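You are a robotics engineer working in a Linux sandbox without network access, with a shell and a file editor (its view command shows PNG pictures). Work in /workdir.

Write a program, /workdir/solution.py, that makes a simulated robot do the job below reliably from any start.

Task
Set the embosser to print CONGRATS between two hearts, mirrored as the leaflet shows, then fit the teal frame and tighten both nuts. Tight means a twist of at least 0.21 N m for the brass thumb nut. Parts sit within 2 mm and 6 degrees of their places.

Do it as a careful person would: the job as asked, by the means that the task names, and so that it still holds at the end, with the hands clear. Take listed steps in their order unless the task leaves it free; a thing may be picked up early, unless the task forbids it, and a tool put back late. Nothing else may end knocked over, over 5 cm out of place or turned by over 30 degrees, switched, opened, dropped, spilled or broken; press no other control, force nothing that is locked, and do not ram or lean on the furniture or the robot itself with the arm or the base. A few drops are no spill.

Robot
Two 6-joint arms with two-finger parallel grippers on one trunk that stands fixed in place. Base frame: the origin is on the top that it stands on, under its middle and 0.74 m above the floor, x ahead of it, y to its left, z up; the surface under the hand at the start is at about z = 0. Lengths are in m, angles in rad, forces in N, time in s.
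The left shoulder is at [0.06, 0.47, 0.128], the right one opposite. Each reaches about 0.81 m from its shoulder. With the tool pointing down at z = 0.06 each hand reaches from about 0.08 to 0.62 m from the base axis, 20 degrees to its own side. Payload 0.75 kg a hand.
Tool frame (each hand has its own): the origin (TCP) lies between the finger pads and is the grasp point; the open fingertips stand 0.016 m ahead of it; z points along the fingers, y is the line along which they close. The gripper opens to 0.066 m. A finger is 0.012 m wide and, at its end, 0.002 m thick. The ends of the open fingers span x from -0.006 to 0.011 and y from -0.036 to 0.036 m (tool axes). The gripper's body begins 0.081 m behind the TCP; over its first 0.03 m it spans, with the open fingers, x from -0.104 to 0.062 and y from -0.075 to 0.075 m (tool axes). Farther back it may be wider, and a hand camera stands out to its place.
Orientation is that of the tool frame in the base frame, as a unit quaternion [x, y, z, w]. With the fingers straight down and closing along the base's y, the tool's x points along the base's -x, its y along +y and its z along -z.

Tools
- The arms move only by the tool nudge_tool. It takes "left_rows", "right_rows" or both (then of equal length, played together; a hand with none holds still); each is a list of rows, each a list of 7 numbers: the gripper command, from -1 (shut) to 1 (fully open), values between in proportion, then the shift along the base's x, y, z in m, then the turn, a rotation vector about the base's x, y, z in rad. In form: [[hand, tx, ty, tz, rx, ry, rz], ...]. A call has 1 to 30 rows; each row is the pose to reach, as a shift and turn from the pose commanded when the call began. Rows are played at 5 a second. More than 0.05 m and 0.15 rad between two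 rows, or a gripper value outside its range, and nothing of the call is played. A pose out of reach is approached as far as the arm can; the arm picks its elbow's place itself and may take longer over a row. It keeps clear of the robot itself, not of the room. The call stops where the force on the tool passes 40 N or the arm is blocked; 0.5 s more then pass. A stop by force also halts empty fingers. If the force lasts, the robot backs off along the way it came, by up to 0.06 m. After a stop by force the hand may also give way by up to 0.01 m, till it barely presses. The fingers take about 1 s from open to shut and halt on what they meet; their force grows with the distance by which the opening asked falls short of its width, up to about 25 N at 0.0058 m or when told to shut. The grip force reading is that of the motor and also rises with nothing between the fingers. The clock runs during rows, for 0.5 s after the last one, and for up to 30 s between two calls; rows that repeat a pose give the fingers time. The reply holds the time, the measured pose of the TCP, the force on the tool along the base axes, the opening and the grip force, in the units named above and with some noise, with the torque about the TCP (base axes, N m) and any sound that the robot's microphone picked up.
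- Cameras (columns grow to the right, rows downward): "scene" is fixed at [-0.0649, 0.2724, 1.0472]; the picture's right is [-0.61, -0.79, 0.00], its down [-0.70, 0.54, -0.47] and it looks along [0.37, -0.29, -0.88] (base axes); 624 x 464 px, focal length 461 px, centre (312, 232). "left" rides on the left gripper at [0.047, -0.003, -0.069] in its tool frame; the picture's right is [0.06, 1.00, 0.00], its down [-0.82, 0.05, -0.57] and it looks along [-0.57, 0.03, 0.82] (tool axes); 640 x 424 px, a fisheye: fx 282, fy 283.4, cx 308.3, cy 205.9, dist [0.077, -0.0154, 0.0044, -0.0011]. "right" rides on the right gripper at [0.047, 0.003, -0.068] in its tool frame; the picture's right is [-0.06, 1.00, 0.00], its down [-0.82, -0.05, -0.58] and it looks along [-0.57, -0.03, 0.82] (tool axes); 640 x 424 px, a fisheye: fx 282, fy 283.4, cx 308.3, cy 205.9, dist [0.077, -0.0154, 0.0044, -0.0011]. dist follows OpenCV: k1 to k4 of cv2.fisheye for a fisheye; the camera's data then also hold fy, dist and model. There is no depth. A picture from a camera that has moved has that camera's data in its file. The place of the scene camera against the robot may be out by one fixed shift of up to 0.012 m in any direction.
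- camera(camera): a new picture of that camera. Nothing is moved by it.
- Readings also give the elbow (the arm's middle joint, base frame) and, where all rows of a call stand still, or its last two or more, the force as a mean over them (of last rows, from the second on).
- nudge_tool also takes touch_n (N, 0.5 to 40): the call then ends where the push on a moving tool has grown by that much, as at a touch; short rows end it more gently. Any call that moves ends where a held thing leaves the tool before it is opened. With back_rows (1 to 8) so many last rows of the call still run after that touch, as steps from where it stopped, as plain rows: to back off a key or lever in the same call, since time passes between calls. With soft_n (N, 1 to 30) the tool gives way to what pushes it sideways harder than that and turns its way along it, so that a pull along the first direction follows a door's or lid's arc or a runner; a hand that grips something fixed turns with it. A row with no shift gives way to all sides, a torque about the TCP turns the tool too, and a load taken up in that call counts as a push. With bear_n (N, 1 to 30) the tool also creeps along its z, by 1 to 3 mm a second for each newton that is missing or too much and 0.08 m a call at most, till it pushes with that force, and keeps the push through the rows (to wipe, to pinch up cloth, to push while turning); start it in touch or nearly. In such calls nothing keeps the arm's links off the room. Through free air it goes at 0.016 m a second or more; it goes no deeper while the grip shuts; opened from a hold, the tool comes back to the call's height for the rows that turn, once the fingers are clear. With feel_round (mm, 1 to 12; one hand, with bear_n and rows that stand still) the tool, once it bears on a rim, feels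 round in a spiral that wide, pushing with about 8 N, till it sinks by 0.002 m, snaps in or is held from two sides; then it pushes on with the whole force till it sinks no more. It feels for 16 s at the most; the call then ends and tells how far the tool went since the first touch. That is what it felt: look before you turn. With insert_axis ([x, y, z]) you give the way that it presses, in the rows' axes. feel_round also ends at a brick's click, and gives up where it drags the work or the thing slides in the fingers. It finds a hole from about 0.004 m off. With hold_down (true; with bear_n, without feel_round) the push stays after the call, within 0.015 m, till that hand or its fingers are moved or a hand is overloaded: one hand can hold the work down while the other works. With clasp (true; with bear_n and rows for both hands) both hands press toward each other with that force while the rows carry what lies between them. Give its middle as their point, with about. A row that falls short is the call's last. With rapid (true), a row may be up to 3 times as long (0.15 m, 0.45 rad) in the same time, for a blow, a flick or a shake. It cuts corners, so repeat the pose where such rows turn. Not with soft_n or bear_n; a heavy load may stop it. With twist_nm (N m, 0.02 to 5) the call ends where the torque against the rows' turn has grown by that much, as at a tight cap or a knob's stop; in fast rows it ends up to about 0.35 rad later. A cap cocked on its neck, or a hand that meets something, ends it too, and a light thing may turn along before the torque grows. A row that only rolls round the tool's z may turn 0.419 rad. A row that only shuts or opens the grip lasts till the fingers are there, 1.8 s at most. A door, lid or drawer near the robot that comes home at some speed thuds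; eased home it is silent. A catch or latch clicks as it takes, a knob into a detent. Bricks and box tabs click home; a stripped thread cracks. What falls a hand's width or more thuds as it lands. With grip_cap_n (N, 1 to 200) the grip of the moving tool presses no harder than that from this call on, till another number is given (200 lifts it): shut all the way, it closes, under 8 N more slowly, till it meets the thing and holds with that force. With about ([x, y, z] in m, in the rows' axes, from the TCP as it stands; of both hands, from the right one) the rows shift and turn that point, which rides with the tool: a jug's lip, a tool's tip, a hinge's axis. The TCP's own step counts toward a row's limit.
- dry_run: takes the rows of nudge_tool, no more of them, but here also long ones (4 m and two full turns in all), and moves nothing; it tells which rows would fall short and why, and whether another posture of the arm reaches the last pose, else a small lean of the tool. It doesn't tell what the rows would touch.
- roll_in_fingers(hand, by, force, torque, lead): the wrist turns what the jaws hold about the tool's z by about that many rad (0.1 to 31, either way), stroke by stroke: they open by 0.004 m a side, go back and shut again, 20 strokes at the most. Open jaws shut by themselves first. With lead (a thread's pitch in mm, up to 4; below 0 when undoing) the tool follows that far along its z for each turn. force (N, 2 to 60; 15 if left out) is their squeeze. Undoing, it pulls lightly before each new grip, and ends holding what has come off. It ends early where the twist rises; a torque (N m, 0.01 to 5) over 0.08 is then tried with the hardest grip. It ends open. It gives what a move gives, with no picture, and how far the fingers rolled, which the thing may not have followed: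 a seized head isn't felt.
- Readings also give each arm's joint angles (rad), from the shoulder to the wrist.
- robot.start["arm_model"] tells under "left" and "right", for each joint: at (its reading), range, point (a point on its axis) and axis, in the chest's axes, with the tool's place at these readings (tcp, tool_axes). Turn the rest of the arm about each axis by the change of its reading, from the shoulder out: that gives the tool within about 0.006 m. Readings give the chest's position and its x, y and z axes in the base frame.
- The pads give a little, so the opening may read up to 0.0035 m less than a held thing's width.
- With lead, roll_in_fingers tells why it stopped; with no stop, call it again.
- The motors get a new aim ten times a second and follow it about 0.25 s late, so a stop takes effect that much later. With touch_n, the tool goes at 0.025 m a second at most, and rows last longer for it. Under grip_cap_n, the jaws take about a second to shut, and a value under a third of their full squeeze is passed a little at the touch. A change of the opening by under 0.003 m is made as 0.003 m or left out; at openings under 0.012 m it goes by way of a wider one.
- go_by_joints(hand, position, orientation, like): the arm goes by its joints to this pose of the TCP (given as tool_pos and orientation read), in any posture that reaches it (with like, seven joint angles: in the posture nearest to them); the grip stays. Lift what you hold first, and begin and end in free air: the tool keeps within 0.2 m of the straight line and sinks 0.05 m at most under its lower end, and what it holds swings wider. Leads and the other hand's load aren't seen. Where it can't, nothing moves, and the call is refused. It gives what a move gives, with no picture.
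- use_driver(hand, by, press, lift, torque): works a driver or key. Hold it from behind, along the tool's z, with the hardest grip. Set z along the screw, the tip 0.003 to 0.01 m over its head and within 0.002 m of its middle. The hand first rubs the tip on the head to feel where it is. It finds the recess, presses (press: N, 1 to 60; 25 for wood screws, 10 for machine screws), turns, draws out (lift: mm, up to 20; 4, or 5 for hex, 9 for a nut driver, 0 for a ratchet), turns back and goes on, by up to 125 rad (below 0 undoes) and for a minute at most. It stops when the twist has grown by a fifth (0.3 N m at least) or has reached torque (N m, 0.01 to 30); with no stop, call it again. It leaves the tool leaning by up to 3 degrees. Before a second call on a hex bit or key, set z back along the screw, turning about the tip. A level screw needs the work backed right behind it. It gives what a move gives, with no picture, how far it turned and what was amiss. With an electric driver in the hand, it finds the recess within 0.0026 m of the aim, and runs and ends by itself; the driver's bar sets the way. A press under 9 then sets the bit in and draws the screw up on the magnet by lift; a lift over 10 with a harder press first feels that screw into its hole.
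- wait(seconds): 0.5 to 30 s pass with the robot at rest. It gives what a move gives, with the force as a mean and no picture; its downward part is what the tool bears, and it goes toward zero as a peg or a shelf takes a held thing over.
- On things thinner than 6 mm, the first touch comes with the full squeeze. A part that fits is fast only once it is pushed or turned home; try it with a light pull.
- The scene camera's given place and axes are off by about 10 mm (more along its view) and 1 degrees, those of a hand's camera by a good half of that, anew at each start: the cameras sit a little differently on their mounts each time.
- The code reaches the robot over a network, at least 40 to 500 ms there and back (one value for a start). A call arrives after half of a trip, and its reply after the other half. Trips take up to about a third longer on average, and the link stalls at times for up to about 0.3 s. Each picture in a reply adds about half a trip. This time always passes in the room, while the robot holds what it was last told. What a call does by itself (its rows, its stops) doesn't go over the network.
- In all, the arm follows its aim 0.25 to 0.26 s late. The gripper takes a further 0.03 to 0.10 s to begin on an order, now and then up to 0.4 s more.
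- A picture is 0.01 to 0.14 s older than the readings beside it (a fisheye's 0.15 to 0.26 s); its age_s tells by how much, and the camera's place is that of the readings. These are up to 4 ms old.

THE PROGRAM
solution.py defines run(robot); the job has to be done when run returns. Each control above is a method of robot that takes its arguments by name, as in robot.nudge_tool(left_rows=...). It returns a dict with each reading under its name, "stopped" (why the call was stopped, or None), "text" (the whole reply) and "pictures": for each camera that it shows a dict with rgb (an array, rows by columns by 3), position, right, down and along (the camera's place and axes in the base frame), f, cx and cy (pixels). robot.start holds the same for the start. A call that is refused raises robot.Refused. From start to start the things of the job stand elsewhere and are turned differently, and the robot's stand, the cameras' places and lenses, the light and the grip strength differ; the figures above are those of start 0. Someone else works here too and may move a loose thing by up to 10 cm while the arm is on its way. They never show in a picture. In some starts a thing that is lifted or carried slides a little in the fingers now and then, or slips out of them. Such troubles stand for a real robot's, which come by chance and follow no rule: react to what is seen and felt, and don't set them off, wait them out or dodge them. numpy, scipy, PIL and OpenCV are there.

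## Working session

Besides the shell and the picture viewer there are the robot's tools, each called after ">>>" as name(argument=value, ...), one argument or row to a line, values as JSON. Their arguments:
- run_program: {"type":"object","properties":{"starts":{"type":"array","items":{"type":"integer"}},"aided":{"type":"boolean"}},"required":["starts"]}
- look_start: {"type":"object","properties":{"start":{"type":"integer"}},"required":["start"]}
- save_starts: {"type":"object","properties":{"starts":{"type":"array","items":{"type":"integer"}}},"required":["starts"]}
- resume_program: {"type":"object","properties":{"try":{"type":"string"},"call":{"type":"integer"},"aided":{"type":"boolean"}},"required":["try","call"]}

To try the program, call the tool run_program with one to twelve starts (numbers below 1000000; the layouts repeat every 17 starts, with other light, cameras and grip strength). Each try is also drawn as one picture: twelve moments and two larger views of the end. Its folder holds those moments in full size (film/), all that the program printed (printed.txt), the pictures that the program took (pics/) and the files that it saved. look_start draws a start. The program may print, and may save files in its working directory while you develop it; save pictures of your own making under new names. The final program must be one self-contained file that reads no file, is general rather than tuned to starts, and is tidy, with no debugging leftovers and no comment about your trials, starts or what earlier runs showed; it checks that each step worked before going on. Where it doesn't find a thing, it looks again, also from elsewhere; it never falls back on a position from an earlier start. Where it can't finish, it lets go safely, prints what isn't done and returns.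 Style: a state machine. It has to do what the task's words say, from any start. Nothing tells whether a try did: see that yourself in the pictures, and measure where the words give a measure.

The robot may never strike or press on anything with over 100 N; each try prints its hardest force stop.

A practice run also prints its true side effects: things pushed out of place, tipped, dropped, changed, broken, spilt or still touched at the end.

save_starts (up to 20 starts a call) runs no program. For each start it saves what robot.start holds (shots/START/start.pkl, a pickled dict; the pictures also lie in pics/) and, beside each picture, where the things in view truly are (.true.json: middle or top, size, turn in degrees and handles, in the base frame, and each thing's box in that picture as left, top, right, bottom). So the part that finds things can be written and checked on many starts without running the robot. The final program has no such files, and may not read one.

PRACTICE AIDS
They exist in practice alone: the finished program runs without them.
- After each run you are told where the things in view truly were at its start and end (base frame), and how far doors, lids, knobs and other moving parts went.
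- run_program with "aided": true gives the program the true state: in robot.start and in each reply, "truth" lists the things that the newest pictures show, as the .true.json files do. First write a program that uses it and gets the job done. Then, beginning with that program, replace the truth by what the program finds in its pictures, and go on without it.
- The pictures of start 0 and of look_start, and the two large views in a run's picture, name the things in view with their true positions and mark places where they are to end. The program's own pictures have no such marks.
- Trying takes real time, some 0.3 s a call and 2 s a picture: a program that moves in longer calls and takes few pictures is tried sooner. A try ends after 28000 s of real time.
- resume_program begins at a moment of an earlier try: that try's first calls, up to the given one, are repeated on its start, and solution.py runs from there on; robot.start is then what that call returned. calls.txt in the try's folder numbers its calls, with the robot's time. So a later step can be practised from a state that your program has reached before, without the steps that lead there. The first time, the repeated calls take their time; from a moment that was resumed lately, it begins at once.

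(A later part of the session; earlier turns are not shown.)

View /workdir/dev/ov0.png

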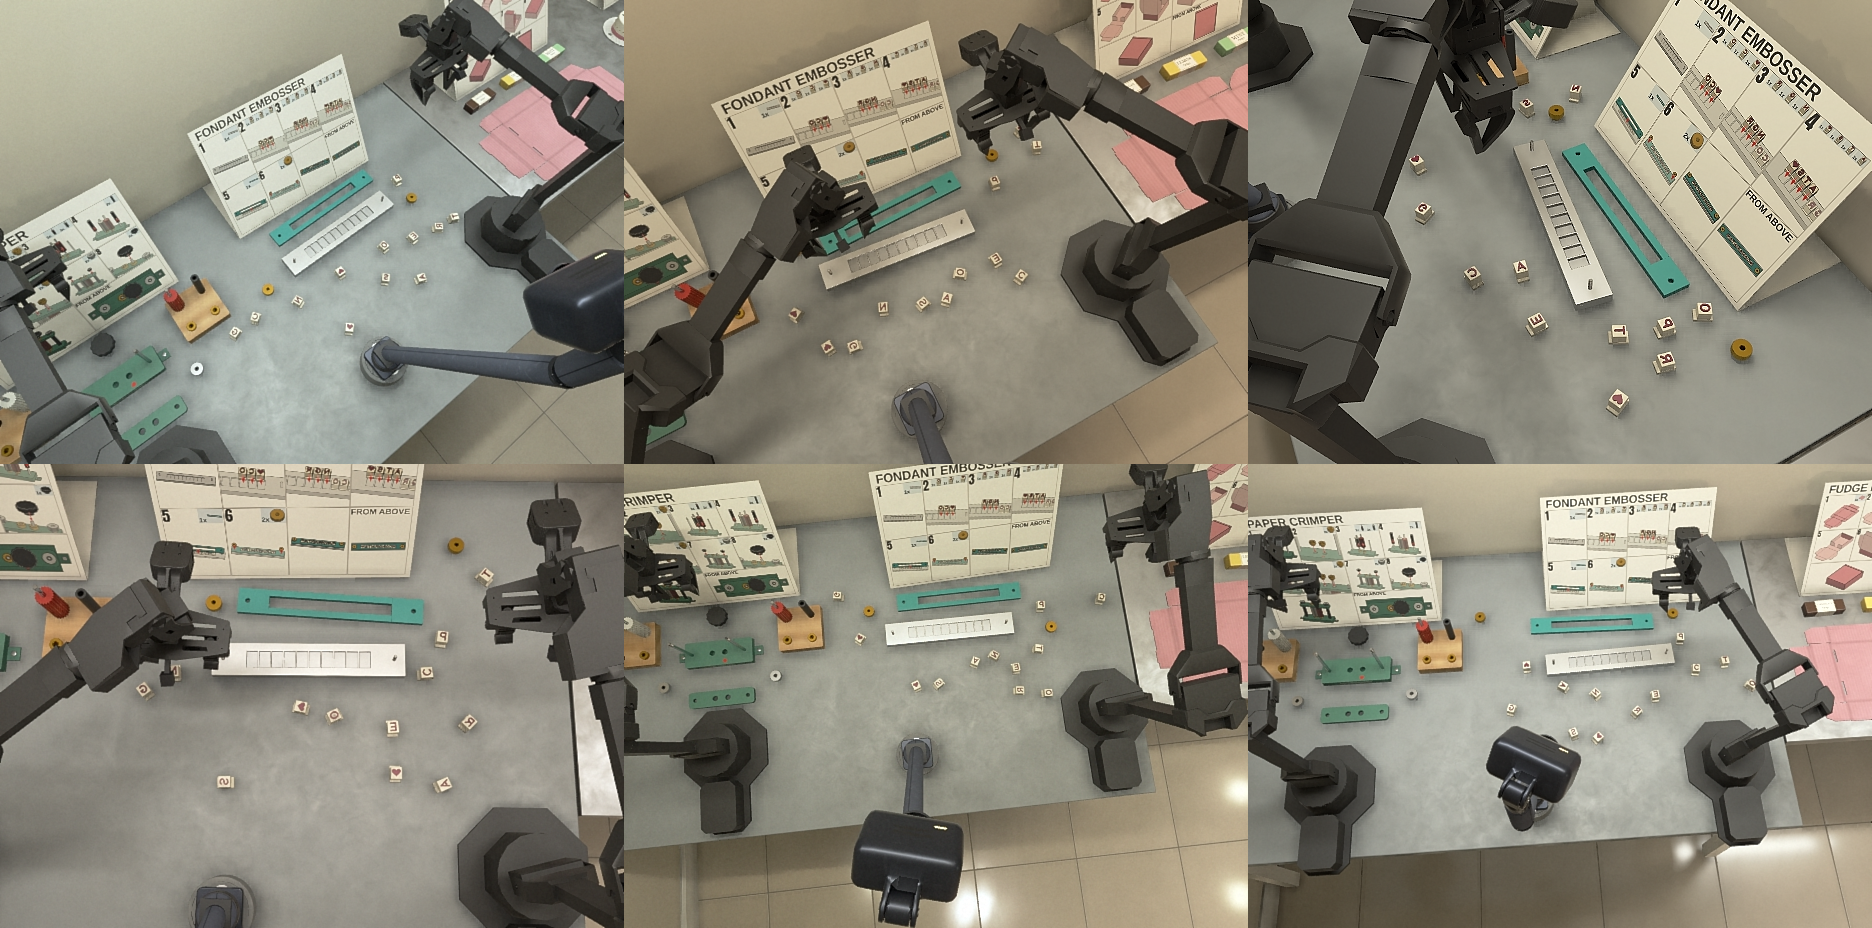

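View /workdir/dev/ov1.png

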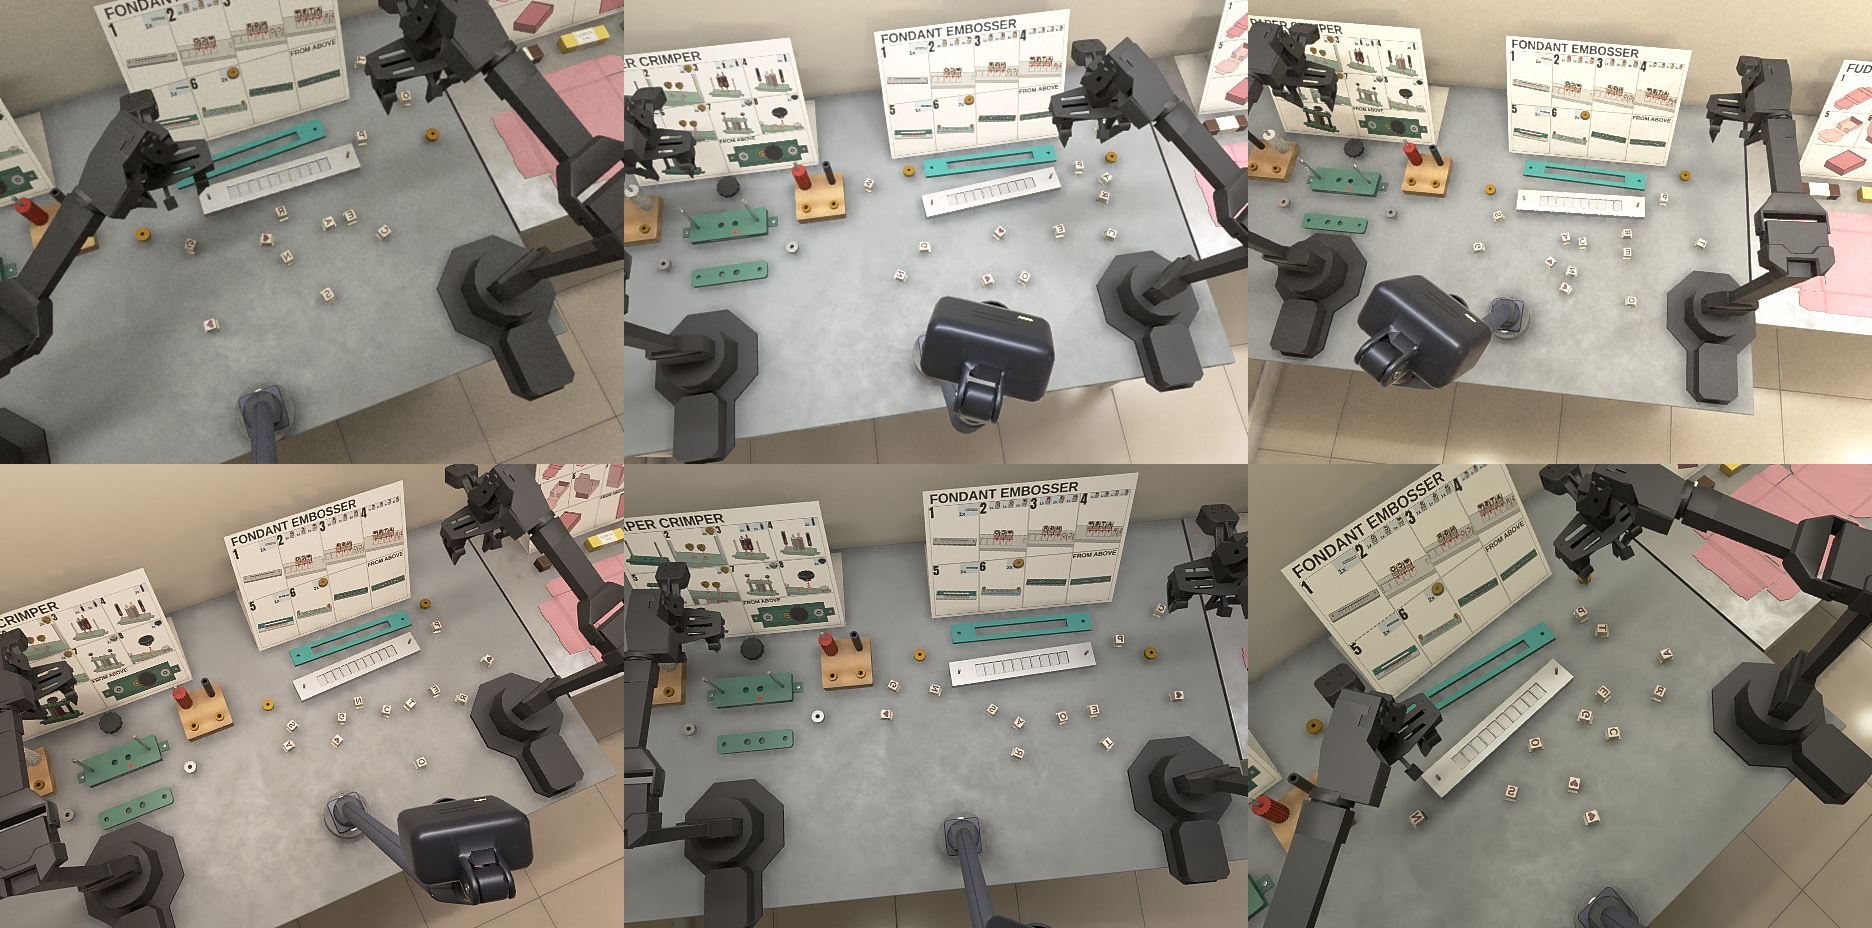

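View /workdir/dev/ov2.png

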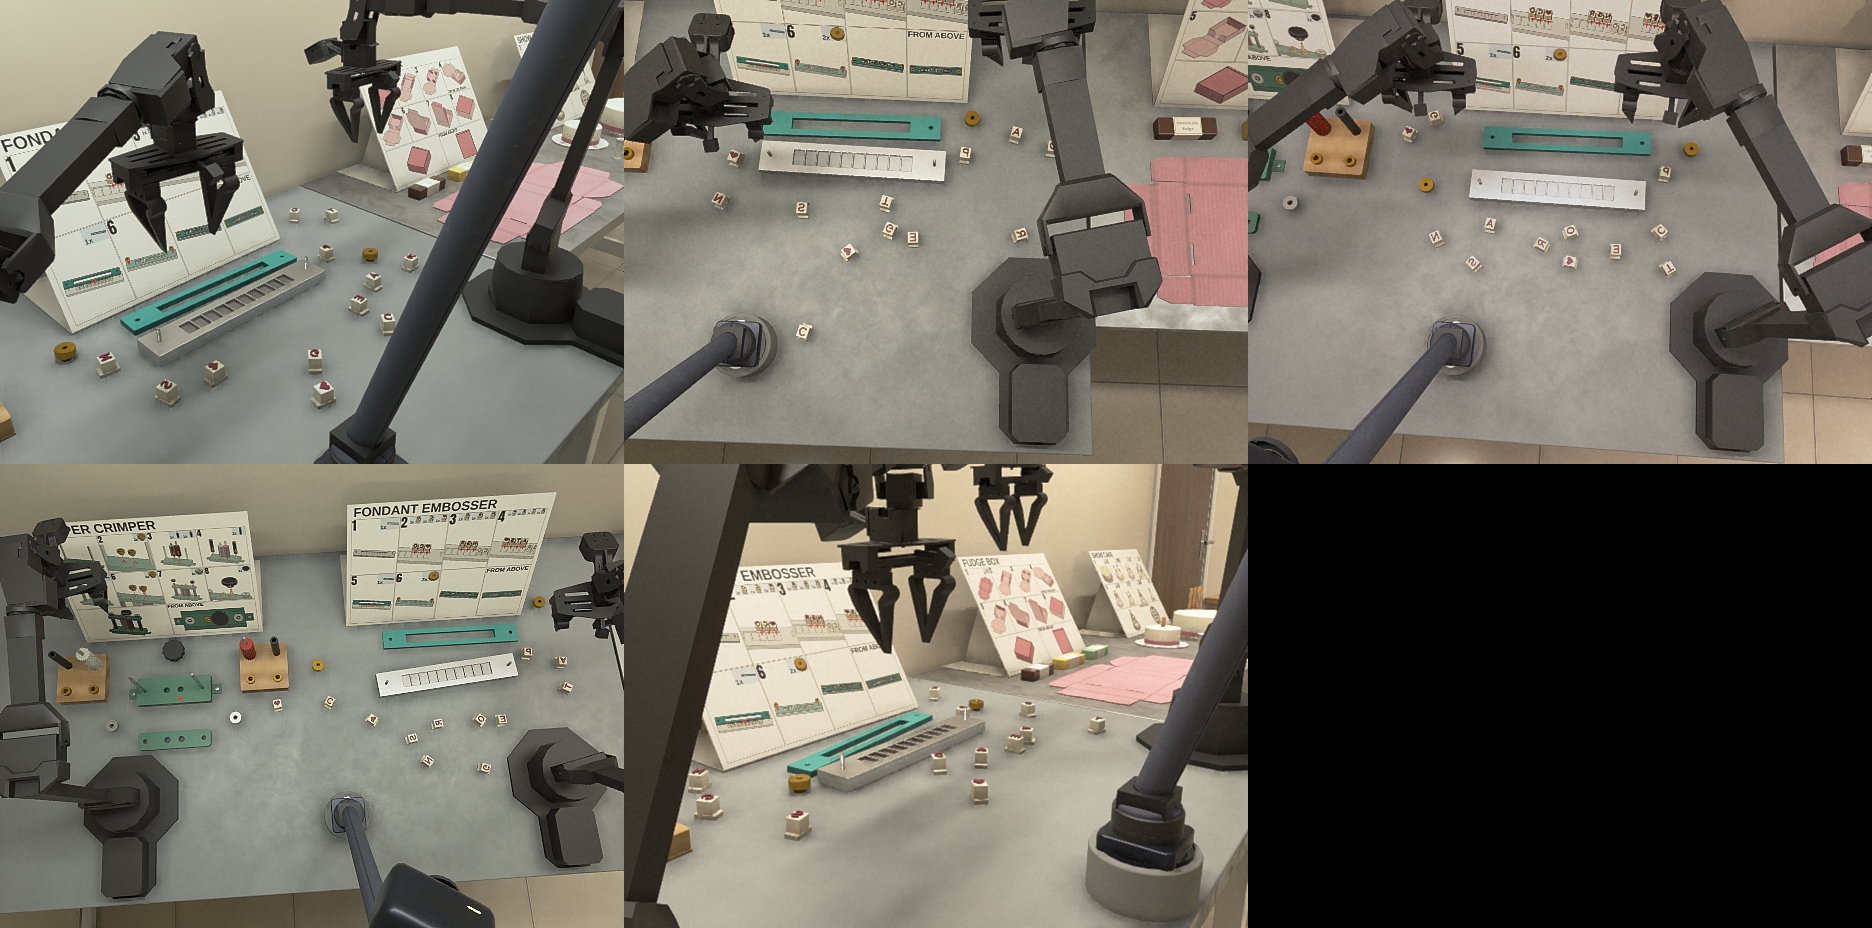

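```bash
cd /workdir; cat > solution.py <<'E'
import numpy as np, os, time, pickle, sys
from scipy.spatial.transform import Rotation as Ro
DOWN=np.array([[-1,0,0],[0,1,0],[0,0,-1.]])
def run(robot):
    print(os.getcwd(), os.listdir('.'), sys.version, os.cpu_count())
    print([a for a in dir(robot) if not a.startswith('_')])
    s=robot.start
    cmd={h:(np.array(s[h+'_tool_pos']),Ro.from_quat(s[h+'_orientation']).as_matrix()) for h in('left','right')}
    log=[]
    def move(h,p,R,g=1.0,**k):
        p0,R0=cmd[h]; dp=np.array(p)-p0; rv=Ro.from_matrix(R@R0.T).as_rotvec()
        n=int(max(np.linalg.norm(dp)/0.03,np.linalg.norm(rv)/0.12))+1
        rows=[[g,*(dp*(i+1)/n),*(rv*(i+1)/n)] for i in range(n)]
        rows=[[float(x) for x in r] for r in rows+rows[-1:]*2]
        t=time.time()
        r=robot.nudge_tool(**{h+'_rows':rows},**k)
        cmd[h]=(np.array(p,float),R)
        print('move',h,np.round(p,4),'->',r[h+'_tool_pos'],np.round(np.degrees(Ro.from_matrix(Ro.from_quat(r[h+'_orientation']).as_matrix()@R.T).as_rotvec()),2),r['stopped'],list(r['pictures']),round(time.time()-t,2),r['clock'])
        return r
    def pic(h):
        t=time.time()
        r=robot.camera(camera=h); log.append(r); print('pic',round(time.time()-t,2)); return r
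    def R(yaw=0,pitch=0): return Ro.from_euler('z',yaw,degrees=True).as_matrix()@Ro.from_euler('y',-pitch,degrees=True).as_matrix()@DOWN
    r=move('right',[0.30,-0.25,0.25],R(0,0)); print(r['text']); print({k:v for k,v in r.items() if k not in('pictures','text')})
    r=pic('right'); print(r['text'], r.keys())
    move('right',[0.28,-0.15,0.16],R(0,-10)); pic('right')
    move('right',[0.42,-0.20,0.2],R(0,55)); pic('right')
    move('right',[0.46,-0.24,0.22],R(0,55)); pic('right')
    move('right',[0.46,-0.14,0.22],R(0,55)); pic('right')
    move('right',[0.44,-0.28,0.14],R(0,55)); pic('right')
    move('right',[0.44,-0.17,0.14],R(0,55)); pic('right')
    move('right',[0.30,-0.15,0.16],R(0,0)); pic('right')
    move('right',[0.32,-0.127,0.09],R(0,0)); pic('right')
    move('right',[0.32,-0.127,0.055],R(0,0)); pic('right')
    move('right',[0.32,-0.26,0.07],R(0,0)); pic('right')
    move('right',[0.29,-0.343,0.055],R(0,0)); pic('right')
    move('right',[0.22,-0.189,0.06],R(0,0)); pic('right')
    move('right',[0.22,-0.189,0.06],R(0,0),g=-1); pic('right')
    r=robot.dry_run(right_rows=[[1,0.2,0.4,0,0,0,0]]); print(r)
    pickle.dump(log,open('log.pkl','wb'))
E
```

```text
(no output)
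```

>>> run_program(
  starts=[0],
  aided=true,
)

```text
start 0: the program ran to its end; ended at 38 s after 29 calls; force stops 0; side effects: none; picture: runs/003_start0/film.png
truly, at the start (base frame, m): embosser rail middle [0.312, -0.127, 0.021], turned -89.0 degrees; heart tile middle [0.224, -0.059, 0.013], turned 88.0 degrees; letter c tile middle [0.252, 0.169, 0.013], turned -141.0 degrees; letter o tile middle [0.213, -0.189, 0.013], turned -85.0 degrees; letter n tile middle [0.226, 0.067, 0.013], turned 113.0 degrees; letter g tile middle [0.25, 0.225, 0.013], turned -159.0 degrees; letter r tile middle [0.17, -0.336, 0.013], turned -38.0 degrees; letter a tile middle [0.094, -0.205, 0.013], turned -20.0 degrees; letter t tile middle [0.166, -0.389, 0.013], turned -26.0 degrees; letter s tile middle [0.145, -0.136, 0.013], turned -135.0 degrees; heart tile middle [0.103, 0.011, 0.013], turned -133.0 degrees; clamp frame middle [0.4, -0.142, 0.005], turned -88.0 degrees; brass thumb nut middle [0.292, 0.106, 0.009], turned -1.0 degrees; brass thumb nut middle [0.277, -0.343, 0.009], turned -9.0 degrees; paper crimper leaflet middle [0.539, 0.475, 0.133], turned -90.0 degrees; hand wheel middle [0.403, 0.475, 0.014], turned 90.0 degrees
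truly, at the end (base frame, m): embosser rail middle [0.312, -0.127, 0.021], turned -89.0 degrees; heart tile middle [0.224, -0.059, 0.013], turned 88.0 degrees; letter c tile middle [0.252, 0.169, 0.013], turned -141.0 degrees; letter o tile middle [0.213, -0.189, 0.013], turned -85.0 degrees; letter n tile middle [0.226, 0.067, 0.013], turned 113.0 degrees; letter g tile middle [0.25, 0.225, 0.013], turned -159.0 degrees; letter r tile middle [0.17, -0.336, 0.013], turned -38.0 degrees; letter a tile middle [0.094, -0.205, 0.013], turned -20.0 degrees; letter t tile middle [0.166, -0.389, 0.013], turned -26.0 degrees; letter s tile middle [0.145, -0.136, 0.013], turned -135.0 degrees; heart tile middle [0.103, 0.011, 0.013], turned -133.0 degrees; clamp frame middle [0.4, -0.142, 0.005], turned -88.0 degrees; brass thumb nut middle [0.292, 0.106, 0.009], turned -1.0 degrees; brass thumb nut middle [0.277, -0.343, 0.009], turned -9.0 degrees; letter e tile middle [0.188, -0.265, 0.013], turned -86.0 degrees; paper crimper leaflet middle [0.539, 0.475, 0.133], turned -90.0 degrees
 pose from here)', 'right hand would fall short': 'row 1 (row 1: the arm is stretched; short by 0.175 m and 0.0 rad; no clear posture reaches the last pose from here)', 'truth': [{'name': 'embosser rail', 'centre': [0.312, -0.127, 0.021], 'size': [0.324, 0.056, 0.042], 'yaw': -89.0, 'tilt': 0, 'foot_top_z': [0.0, 0.042]}, {'name': 'heart tile', 'centre': [0.224, -0.059, 0.013], 'size': [0.018, 0.027, 0.026], 'yaw': 88.0, 'tilt': 0, 'foot_top_z': [0.0, 0.026]}, {'name': 'letter c tile', 'centre': [0.252, 0.169, 0.013], 'size': [0.018, 0.027, 0.026], 'yaw': -141.0, 'tilt': 0, 'foot_top_z': [0.0, 0.026]}, {'name': 'letter o tile', 'centre': [0.213, -0.189, 0.013], 'size': [0.018, 0.027, 0.026],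 'yaw': -85.0, 'tilt': 0, 'foot_top_z': [0.0, 0.026]}, {'name': 'letter n tile', 'centre': [0.226, 0.067, 0.013], 'size': [0.018, 0.027, 0.026], 'yaw': 113.0, 'tilt': 0, 'foot_top_z': [0.0, 0.026]}, {'name': 'letter g tile', 'centre': [0.25, 0.225, 0.013], 'size': [0.018, 0.027, 0.026], 'yaw': -159.0, 'tilt': 0, 'foot_top_z': [0.0, 0.026]}, {'name': 'letter r tile', 'centre': [0.17, -0.336, 0.013], 'size': [0.018, 0.027, 0.026], 'yaw': -38.0, 'tilt': 0, 'foot_top_z': [0.0, 0.026]}, {'name': 'letter a tile', 'centre': [0.094, -0.205, 0.013], 'size': [0.018, 0.027, 0.026], 'yaw': -20.0, 'tilt': 0, 'foot_top_z': [0.0, 0.026]}, {'name': 'letter t tile', 'centre': [0.166, -0.389, 0.013], 'size': [0.018, 0.027, 0.026], 'yaw': -26.0, 'tilt': 0, 'foot_top_z': [0.0, 0.026]}, {'name': 'letter s tile', 'centre': [0.145, -0.136, 0.013], 'size': [0.018, 0.027, 0.026], 'yaw': -135.0, 'tilt': 0, 'foot_top_z': [0.0, 0.026]}, {'name': 'heart tile', 'centre': [0.103, 0.011, 0.013], 'size': [0.018, 0.027, 0.026], 'yaw': -133.0, 'tilt': 0, 'foot_top_z': [0.0, 0.026]}, {'name': 'clamp frame', 'centre': [0.4, -0.142, 0.005], 'size': [0.32, 0.044, 0.01], 'yaw': -88.0, 'tilt': 0, 'foot_top_z': [0.0, 0.01]}, {'name': 'brass thumb nut', 'centre': [0.292, 0.106, 0.009], 'size': [0.028, 0.028, 0.018], 'yaw': -1.0, 'tilt': 0, 'foot_top_z': [0.0, 0.018]}, {'name': 'brass thumb nut', 'centre': [0.277, -0.343, 0.009], 'size': [0.028, 0.028, 0.018], 'yaw': -9.0, 'tilt': 0, 'foot_top_z': [0.0, 0.018]}, {'name': 'letter e tile', 'centre': [0.188, -0.265, 0.013], 'size': [0.018, 0.027, 0.026], 'yaw': -86.0, 'tilt': 0, 'foot_top_z': [0.0, 0.026]}, {'name': 'letter p tile', 'centre': [0.343, -0.35, 0.013], 'size': [0.018, 0.027, 0.026], 'yaw': -97.0, 'tilt': 0, 'foot_top_z': [0.0, 0.026]}], 'pictures': {}}
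```

```bash
cd /workdir; ls runs/003_start0 runs/003_start0/pics; cut -c1-1200 runs/003_start0/printed.txt; cat runs/003_start0/calls.txt | cut -c1-200
```

```text
runs/003_start0:
calls.txt
film
film.png
log.pkl
pics
printed.txt
solution.py

runs/003_start0/pics:
000_left.json
000_left.png
000_right.json
000_right.png
000_scene.json
000_scene.png
002_right.json
002_right.png
004_right.json
004_right.png
007_right.json
007_right.png
010_right.json
010_right.png
012_right.json
012_right.png
015_right.json
015_right.png
017_right.json
017_right.png
020_right.json
020_right.png
022_right.json
022_right.png
024_right.json
024_right.png
027_right.json
027_right.png
029_right.json
029_right.png
032_right.json
032_right.png
034_right.json
034_right.png
/workdir/runs/003_start0 ['.link', 'solution.py', 'printed.txt', 'pics'] 3.13.15 (main, Aug  5 2026, 12:25:43) [GCC 15.3.0] 2
['Refused', 'start']
move right [ 0.3  -0.25  0.25] -> [0.3004, -0.2529, 0.2529] [ 0.23 -0.69  0.23] None [] 1.59 2.3
clock: 2.3
left_tool_pos: [0.3966, 0.469, 0.2928]
left_orientation: [0.004, 1.0, -0.001, -0.01]
left_wrist_force: [-1.4, -0.1, -1.0]
left_mean force: [-0.94, -0.04, -0.33]
left_torque: [0.06, 0.0, 0.01]
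left_opening: 0.0661
left_gripper_force: 0.1
left_joint angles: [0.002, -0.042, 0.0, 1.403, 0.002, 1.799, -0.005]
left_elbow: [0.1071, 0.47, 0.4298]
right_tool_pos: [0.3004, -0.2529, 0.2529]
right_orientation: [-0.002, 1.0, 0.002, 0.006]
right_wrist_force: [0.2, -0.5, 2.3]
right_mean force: [1.04, -0.35, 3.04]
right_torque: [-0.05, 0.15, 0.14]
right_opening: 0.0661
right_gripper_force: 0.2
right_joint angles: [0.738, -0.124, 0.0, 1.628, -0.005, 1.625, 0.735]
right_elbow: [0.0762, -0.4551, 0.433]
right joints allow a turn about the tool's z of: [2.269, -3.665]
chest position: [0.0001, 0.0, 0.1282]
chest axes: [[1.0, 0.0, 0.0], [0.0, 1.0, 0.0], [0.0, 0.0, 1.0]]
{'stopped': None, 'clock': 2.3, 'left_tool_pos': [0.3966, 0.469, 0.2928], 'left_orientation': [0.004, 1.0, -0.001, -0.01], 'left_wrist_force': [-1.4, -0.1, -1.0], 'left_mean force': [-0.94, -0.04, -0.33], 'left_torque': [0.06, 0.0, 0.01], 'left_opening': 0.0661, 'left_gripper_force': 0.1, 'left_joint angles': [0.002, -0.042, 0.0, 1.403, 0.002, 1.799, -0.005], 'left_elbow': [0.1071, 0.47, 0.4298], 'right_tool_pos': [0.3004, -0.2529, 0.2529], 'right_orientation': [-0.002, 1.0, 0.002, 0.006], 'right_wrist_force': [0.2, -0.5, 2.3], 'right_mean force': [1.04, -0.35, 3.04], 'right_torque': [-0.05, 0.15, 0.14], 'right_opening': 0.0661, 'right_gripper_force': 0.2, 'right_joint angles': [0.738, -0.124, 0.0, 1.628, -0.005, 1.625, 0.735], 'right_elbow': [0.0762, -0.4551, 0.433], "right joints allow a turn about the tool's z of": [2.269, -3.665], 'chest position': [0.0001, 0.0, 0.1282], 'chest axes': [[1.0, 0.0, 0.0], [0.0, 1.0, 0.0], [0.0, 0.0, 1.0]], 'truth': [{'name': 'embosser rail', 'centre': [0.312, -0.127, 0.021], 'size': [0.324, 0.056, 0.042], 'yaw': -89.0, 'tilt': 0, 'foot_top_z': [0.0, 0.042]}, {'name': 'heart tile',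 'centre': [0.224, -0.059, 0.013], 'size': [0.018, 0.027, 0.026], 'y
pic 1.75
taken dict_keys(['stopped', 'text', 'taken', 'truth', 'pictures'])
move right [ 0.28 -0.15  0.16] -> [0.2786, -0.1554, 0.1586] [-0.82 -0.24 -0.16] None [] 1.68 5.0
pic 1.59
move right [ 0.42 -0.2   0.2 ] -> [0.4192, -0.1977, 0.1963] [-0.83 -0.03  0.35] None [] 2.64 8.6
pic 1.37
move right [ 0.46 -0.24  0.22] -> [0.4578, -0.2406, 0.2071] [-1.23  0.74 -0.12] None [] 1.19 10.9
pic 1.64
move right [ 0.46 -0.14  0.22] -> [0.4589, -0.1418, 0.2152] [-0.82 -0.18  0.09] None [] 1.45 13.3
pic 1.54
move right [ 0.44 -0.28  0.14] -> [0.4402, -0.2792, 0.1348] [-0.72  0.08  0.14] None [] 1.82 16.2
pic 1.7
move right [ 0.44 -0.17  0.14] -> [0.4371, -0.1736, 0.1377] [-0.31 -0.18 -0.16] None [] 1.34 18.6
pic 1.43
move right [ 0.3  -0.15  0.16] -> [0.2962, -0.1517, 0.158] [-0.69 -0.34  0.11] None [] 1.86 21.9
pic 1.99
move right [ 0.32  -0.127  0.09 ] -> [0.3163, -0.1285, 0.0917] [-0.23 -0.57  0.11] None [] 1.21 24.2
pic 1.48
move right [ 0.32  -0.127  0.055] -> [0.3173, -0.1275, 0.0575] [-0.23 -0.57  0.11] None [] 0.9 26.2
pic 1.39
move right [ 0.32 -0.26  0.07] -> [0.3167, -0.259, 0.0681] [-0.69  0.11  0.  ] None [] 1.47 28.9
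pic 1.71
move right [ 0.29  -0.343  0.055] -> [0.287, -0.3434, 0.0557] [-0.34  0.    0.  ] None [] 1.24 31.1
pic 1.64
move right [ 0.22  -0.189  0.06 ] -> [0.217, -0.1957, 0.0611] [-0.46 -0.34  0.23] None [] 1.73 34.0
pic 1.97
move right [ 0.22  -0.189  0.06 ] -> [0.2174, -0.1953, 0.0611] [-0.46 -0.46  0.23] None [] 1.42 36.6
pic 1.49
{'stopped': None, 'text': 'right hand would fall short: row 1 (row 1: the arm is stretched; short by 0.175 m and 0.0 rad; no clear posture reaches the last pose from here)', 'right hand would fall short': 'row 1 (row 1: the arm is stretched; short by 0.175 m and 0.0 rad; no clear posture reaches the last pose from here)', 'truth': [{'name': 'embosser rail', 'centre': [0.312, -0.127, 0.021], 'size': [0.324, 0.056, 0.042], 'yaw': -89.0, 'tilt': 0, 'foot_top_z': [0.0, 0.042]}, {'name': 'heart tile', 'centre': [0.224, -0.059, 0.013], 'size': [0.018, 0.027, 0.026], 'yaw': 88.0, 'tilt': 0, 'foot_top_z': [0.0, 0.026]}, {'name': 'letter c tile', 'centre': [0.252, 0.169, 0.013], 'size': [0.018, 0.027, 0.026], 'yaw': -141.0, 'tilt': 0, 'foot_top_z': [0.0, 0.026]}, {'name': 'letter o tile', 'centre': [0.213, -0.189, 0.013], 'size': [0.018, 0.027, 0.026], 'yaw': -85.0, 'tilt': 0, 'foot_top_z': [0.0, 0.026]}, {'name': 'letter n tile', 'centre': [0.226, 0.067, 0.013], 'size': [0.018, 0.027, 0.026], 'yaw': 113.0, 'tilt': 0, 'foot_top_z': [0.0, 0.026]}, {'name': 'letter g tile', 'centre': [0.25, 0.225, 0.013], 'size': [0.018, 0.027, 0.026], 'yaw': -159.0, 'tilt': 0, 'foot_top_z': [0.0, 0.026]}, {'
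1 2.3 s nudge_tool
2 2.6 s camera
3 5.0 s nudge_tool
4 5.2 s camera
5 8.6 s nudge_tool
6 8.9 s camera
7 10.9 s nudge_tool
8 11.2 s camera
9 13.3 s nudge_tool
10 13.7 s camera
11 16.2 s nudge_tool
12 16.5 s camera
13 18.6 s nudge_tool
14 18.9 s camera
15 21.9 s nudge_tool
16 22.2 s camera
17 24.2 s nudge_tool
18 24.5 s camera
19 26.2 s nudge_tool
20 26.5 s camera
21 28.9 s nudge_tool
22 29.2 s camera
23 31.1 s nudge_tool
24 31.4 s camera
25 34.0 s nudge_tool
26 34.3 s camera
27 36.6 s nudge_tool
28 36.9 s camera
29 37.4 s dry_run
```

View /workdir/runs/003_start0/film.png

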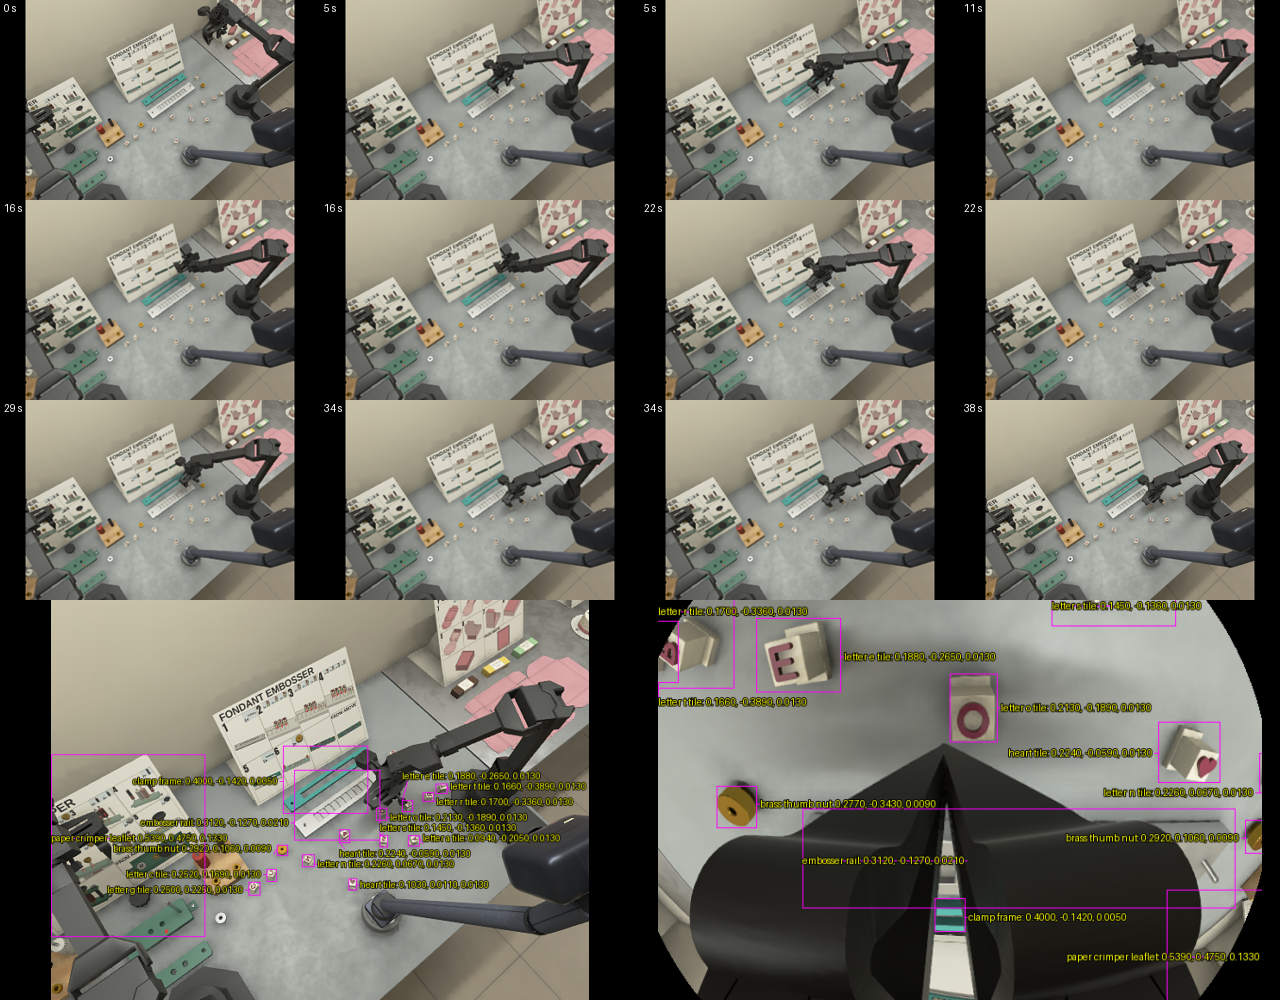

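```bash
cd /workdir; cat > dev/mont.py <<'E'
import sys,cv2,numpy as np
# usage: mont.py out cols scale rot files...
out,cols,sc,rot=sys.argv[1],int(sys.argv[2]),float(sys.argv[3]),int(sys.argv[4])
ims=[]
for f in sys.argv[5:]:
    i=cv2.imread(f)
    if rot: i=i[::-1,::-1].copy()
    i=cv2.resize(i,(int(640*sc),int(424*sc)),interpolation=cv2.INTER_CUBIC)
    cv2.putText(i,f.split('/')[-1],(5,15),0,0.5,(0,255,255),1)
    ims.append(i)
while len(ims)%cols: ims.append(np.zeros_like(ims[0]))
cv2.imwrite(out,np.vstack([np.hstack(ims[k:k+cols]) for k in range(0,len(ims),cols)]))
E
P=runs/003_start0/pics; python3 dev/mont.py dev/a.png 2 1.5 1 $P/010_right.png $P/012_right.png $P/015_right.png $P/017_right.png;  python3 dev/mont.py dev/b.png 2 1.5 1 $P/004_right.png $P/022_right.png $P/024_right.png $P/027_right.png $P/029_right.png $P/032_right.png
```

```text
(no output)
```

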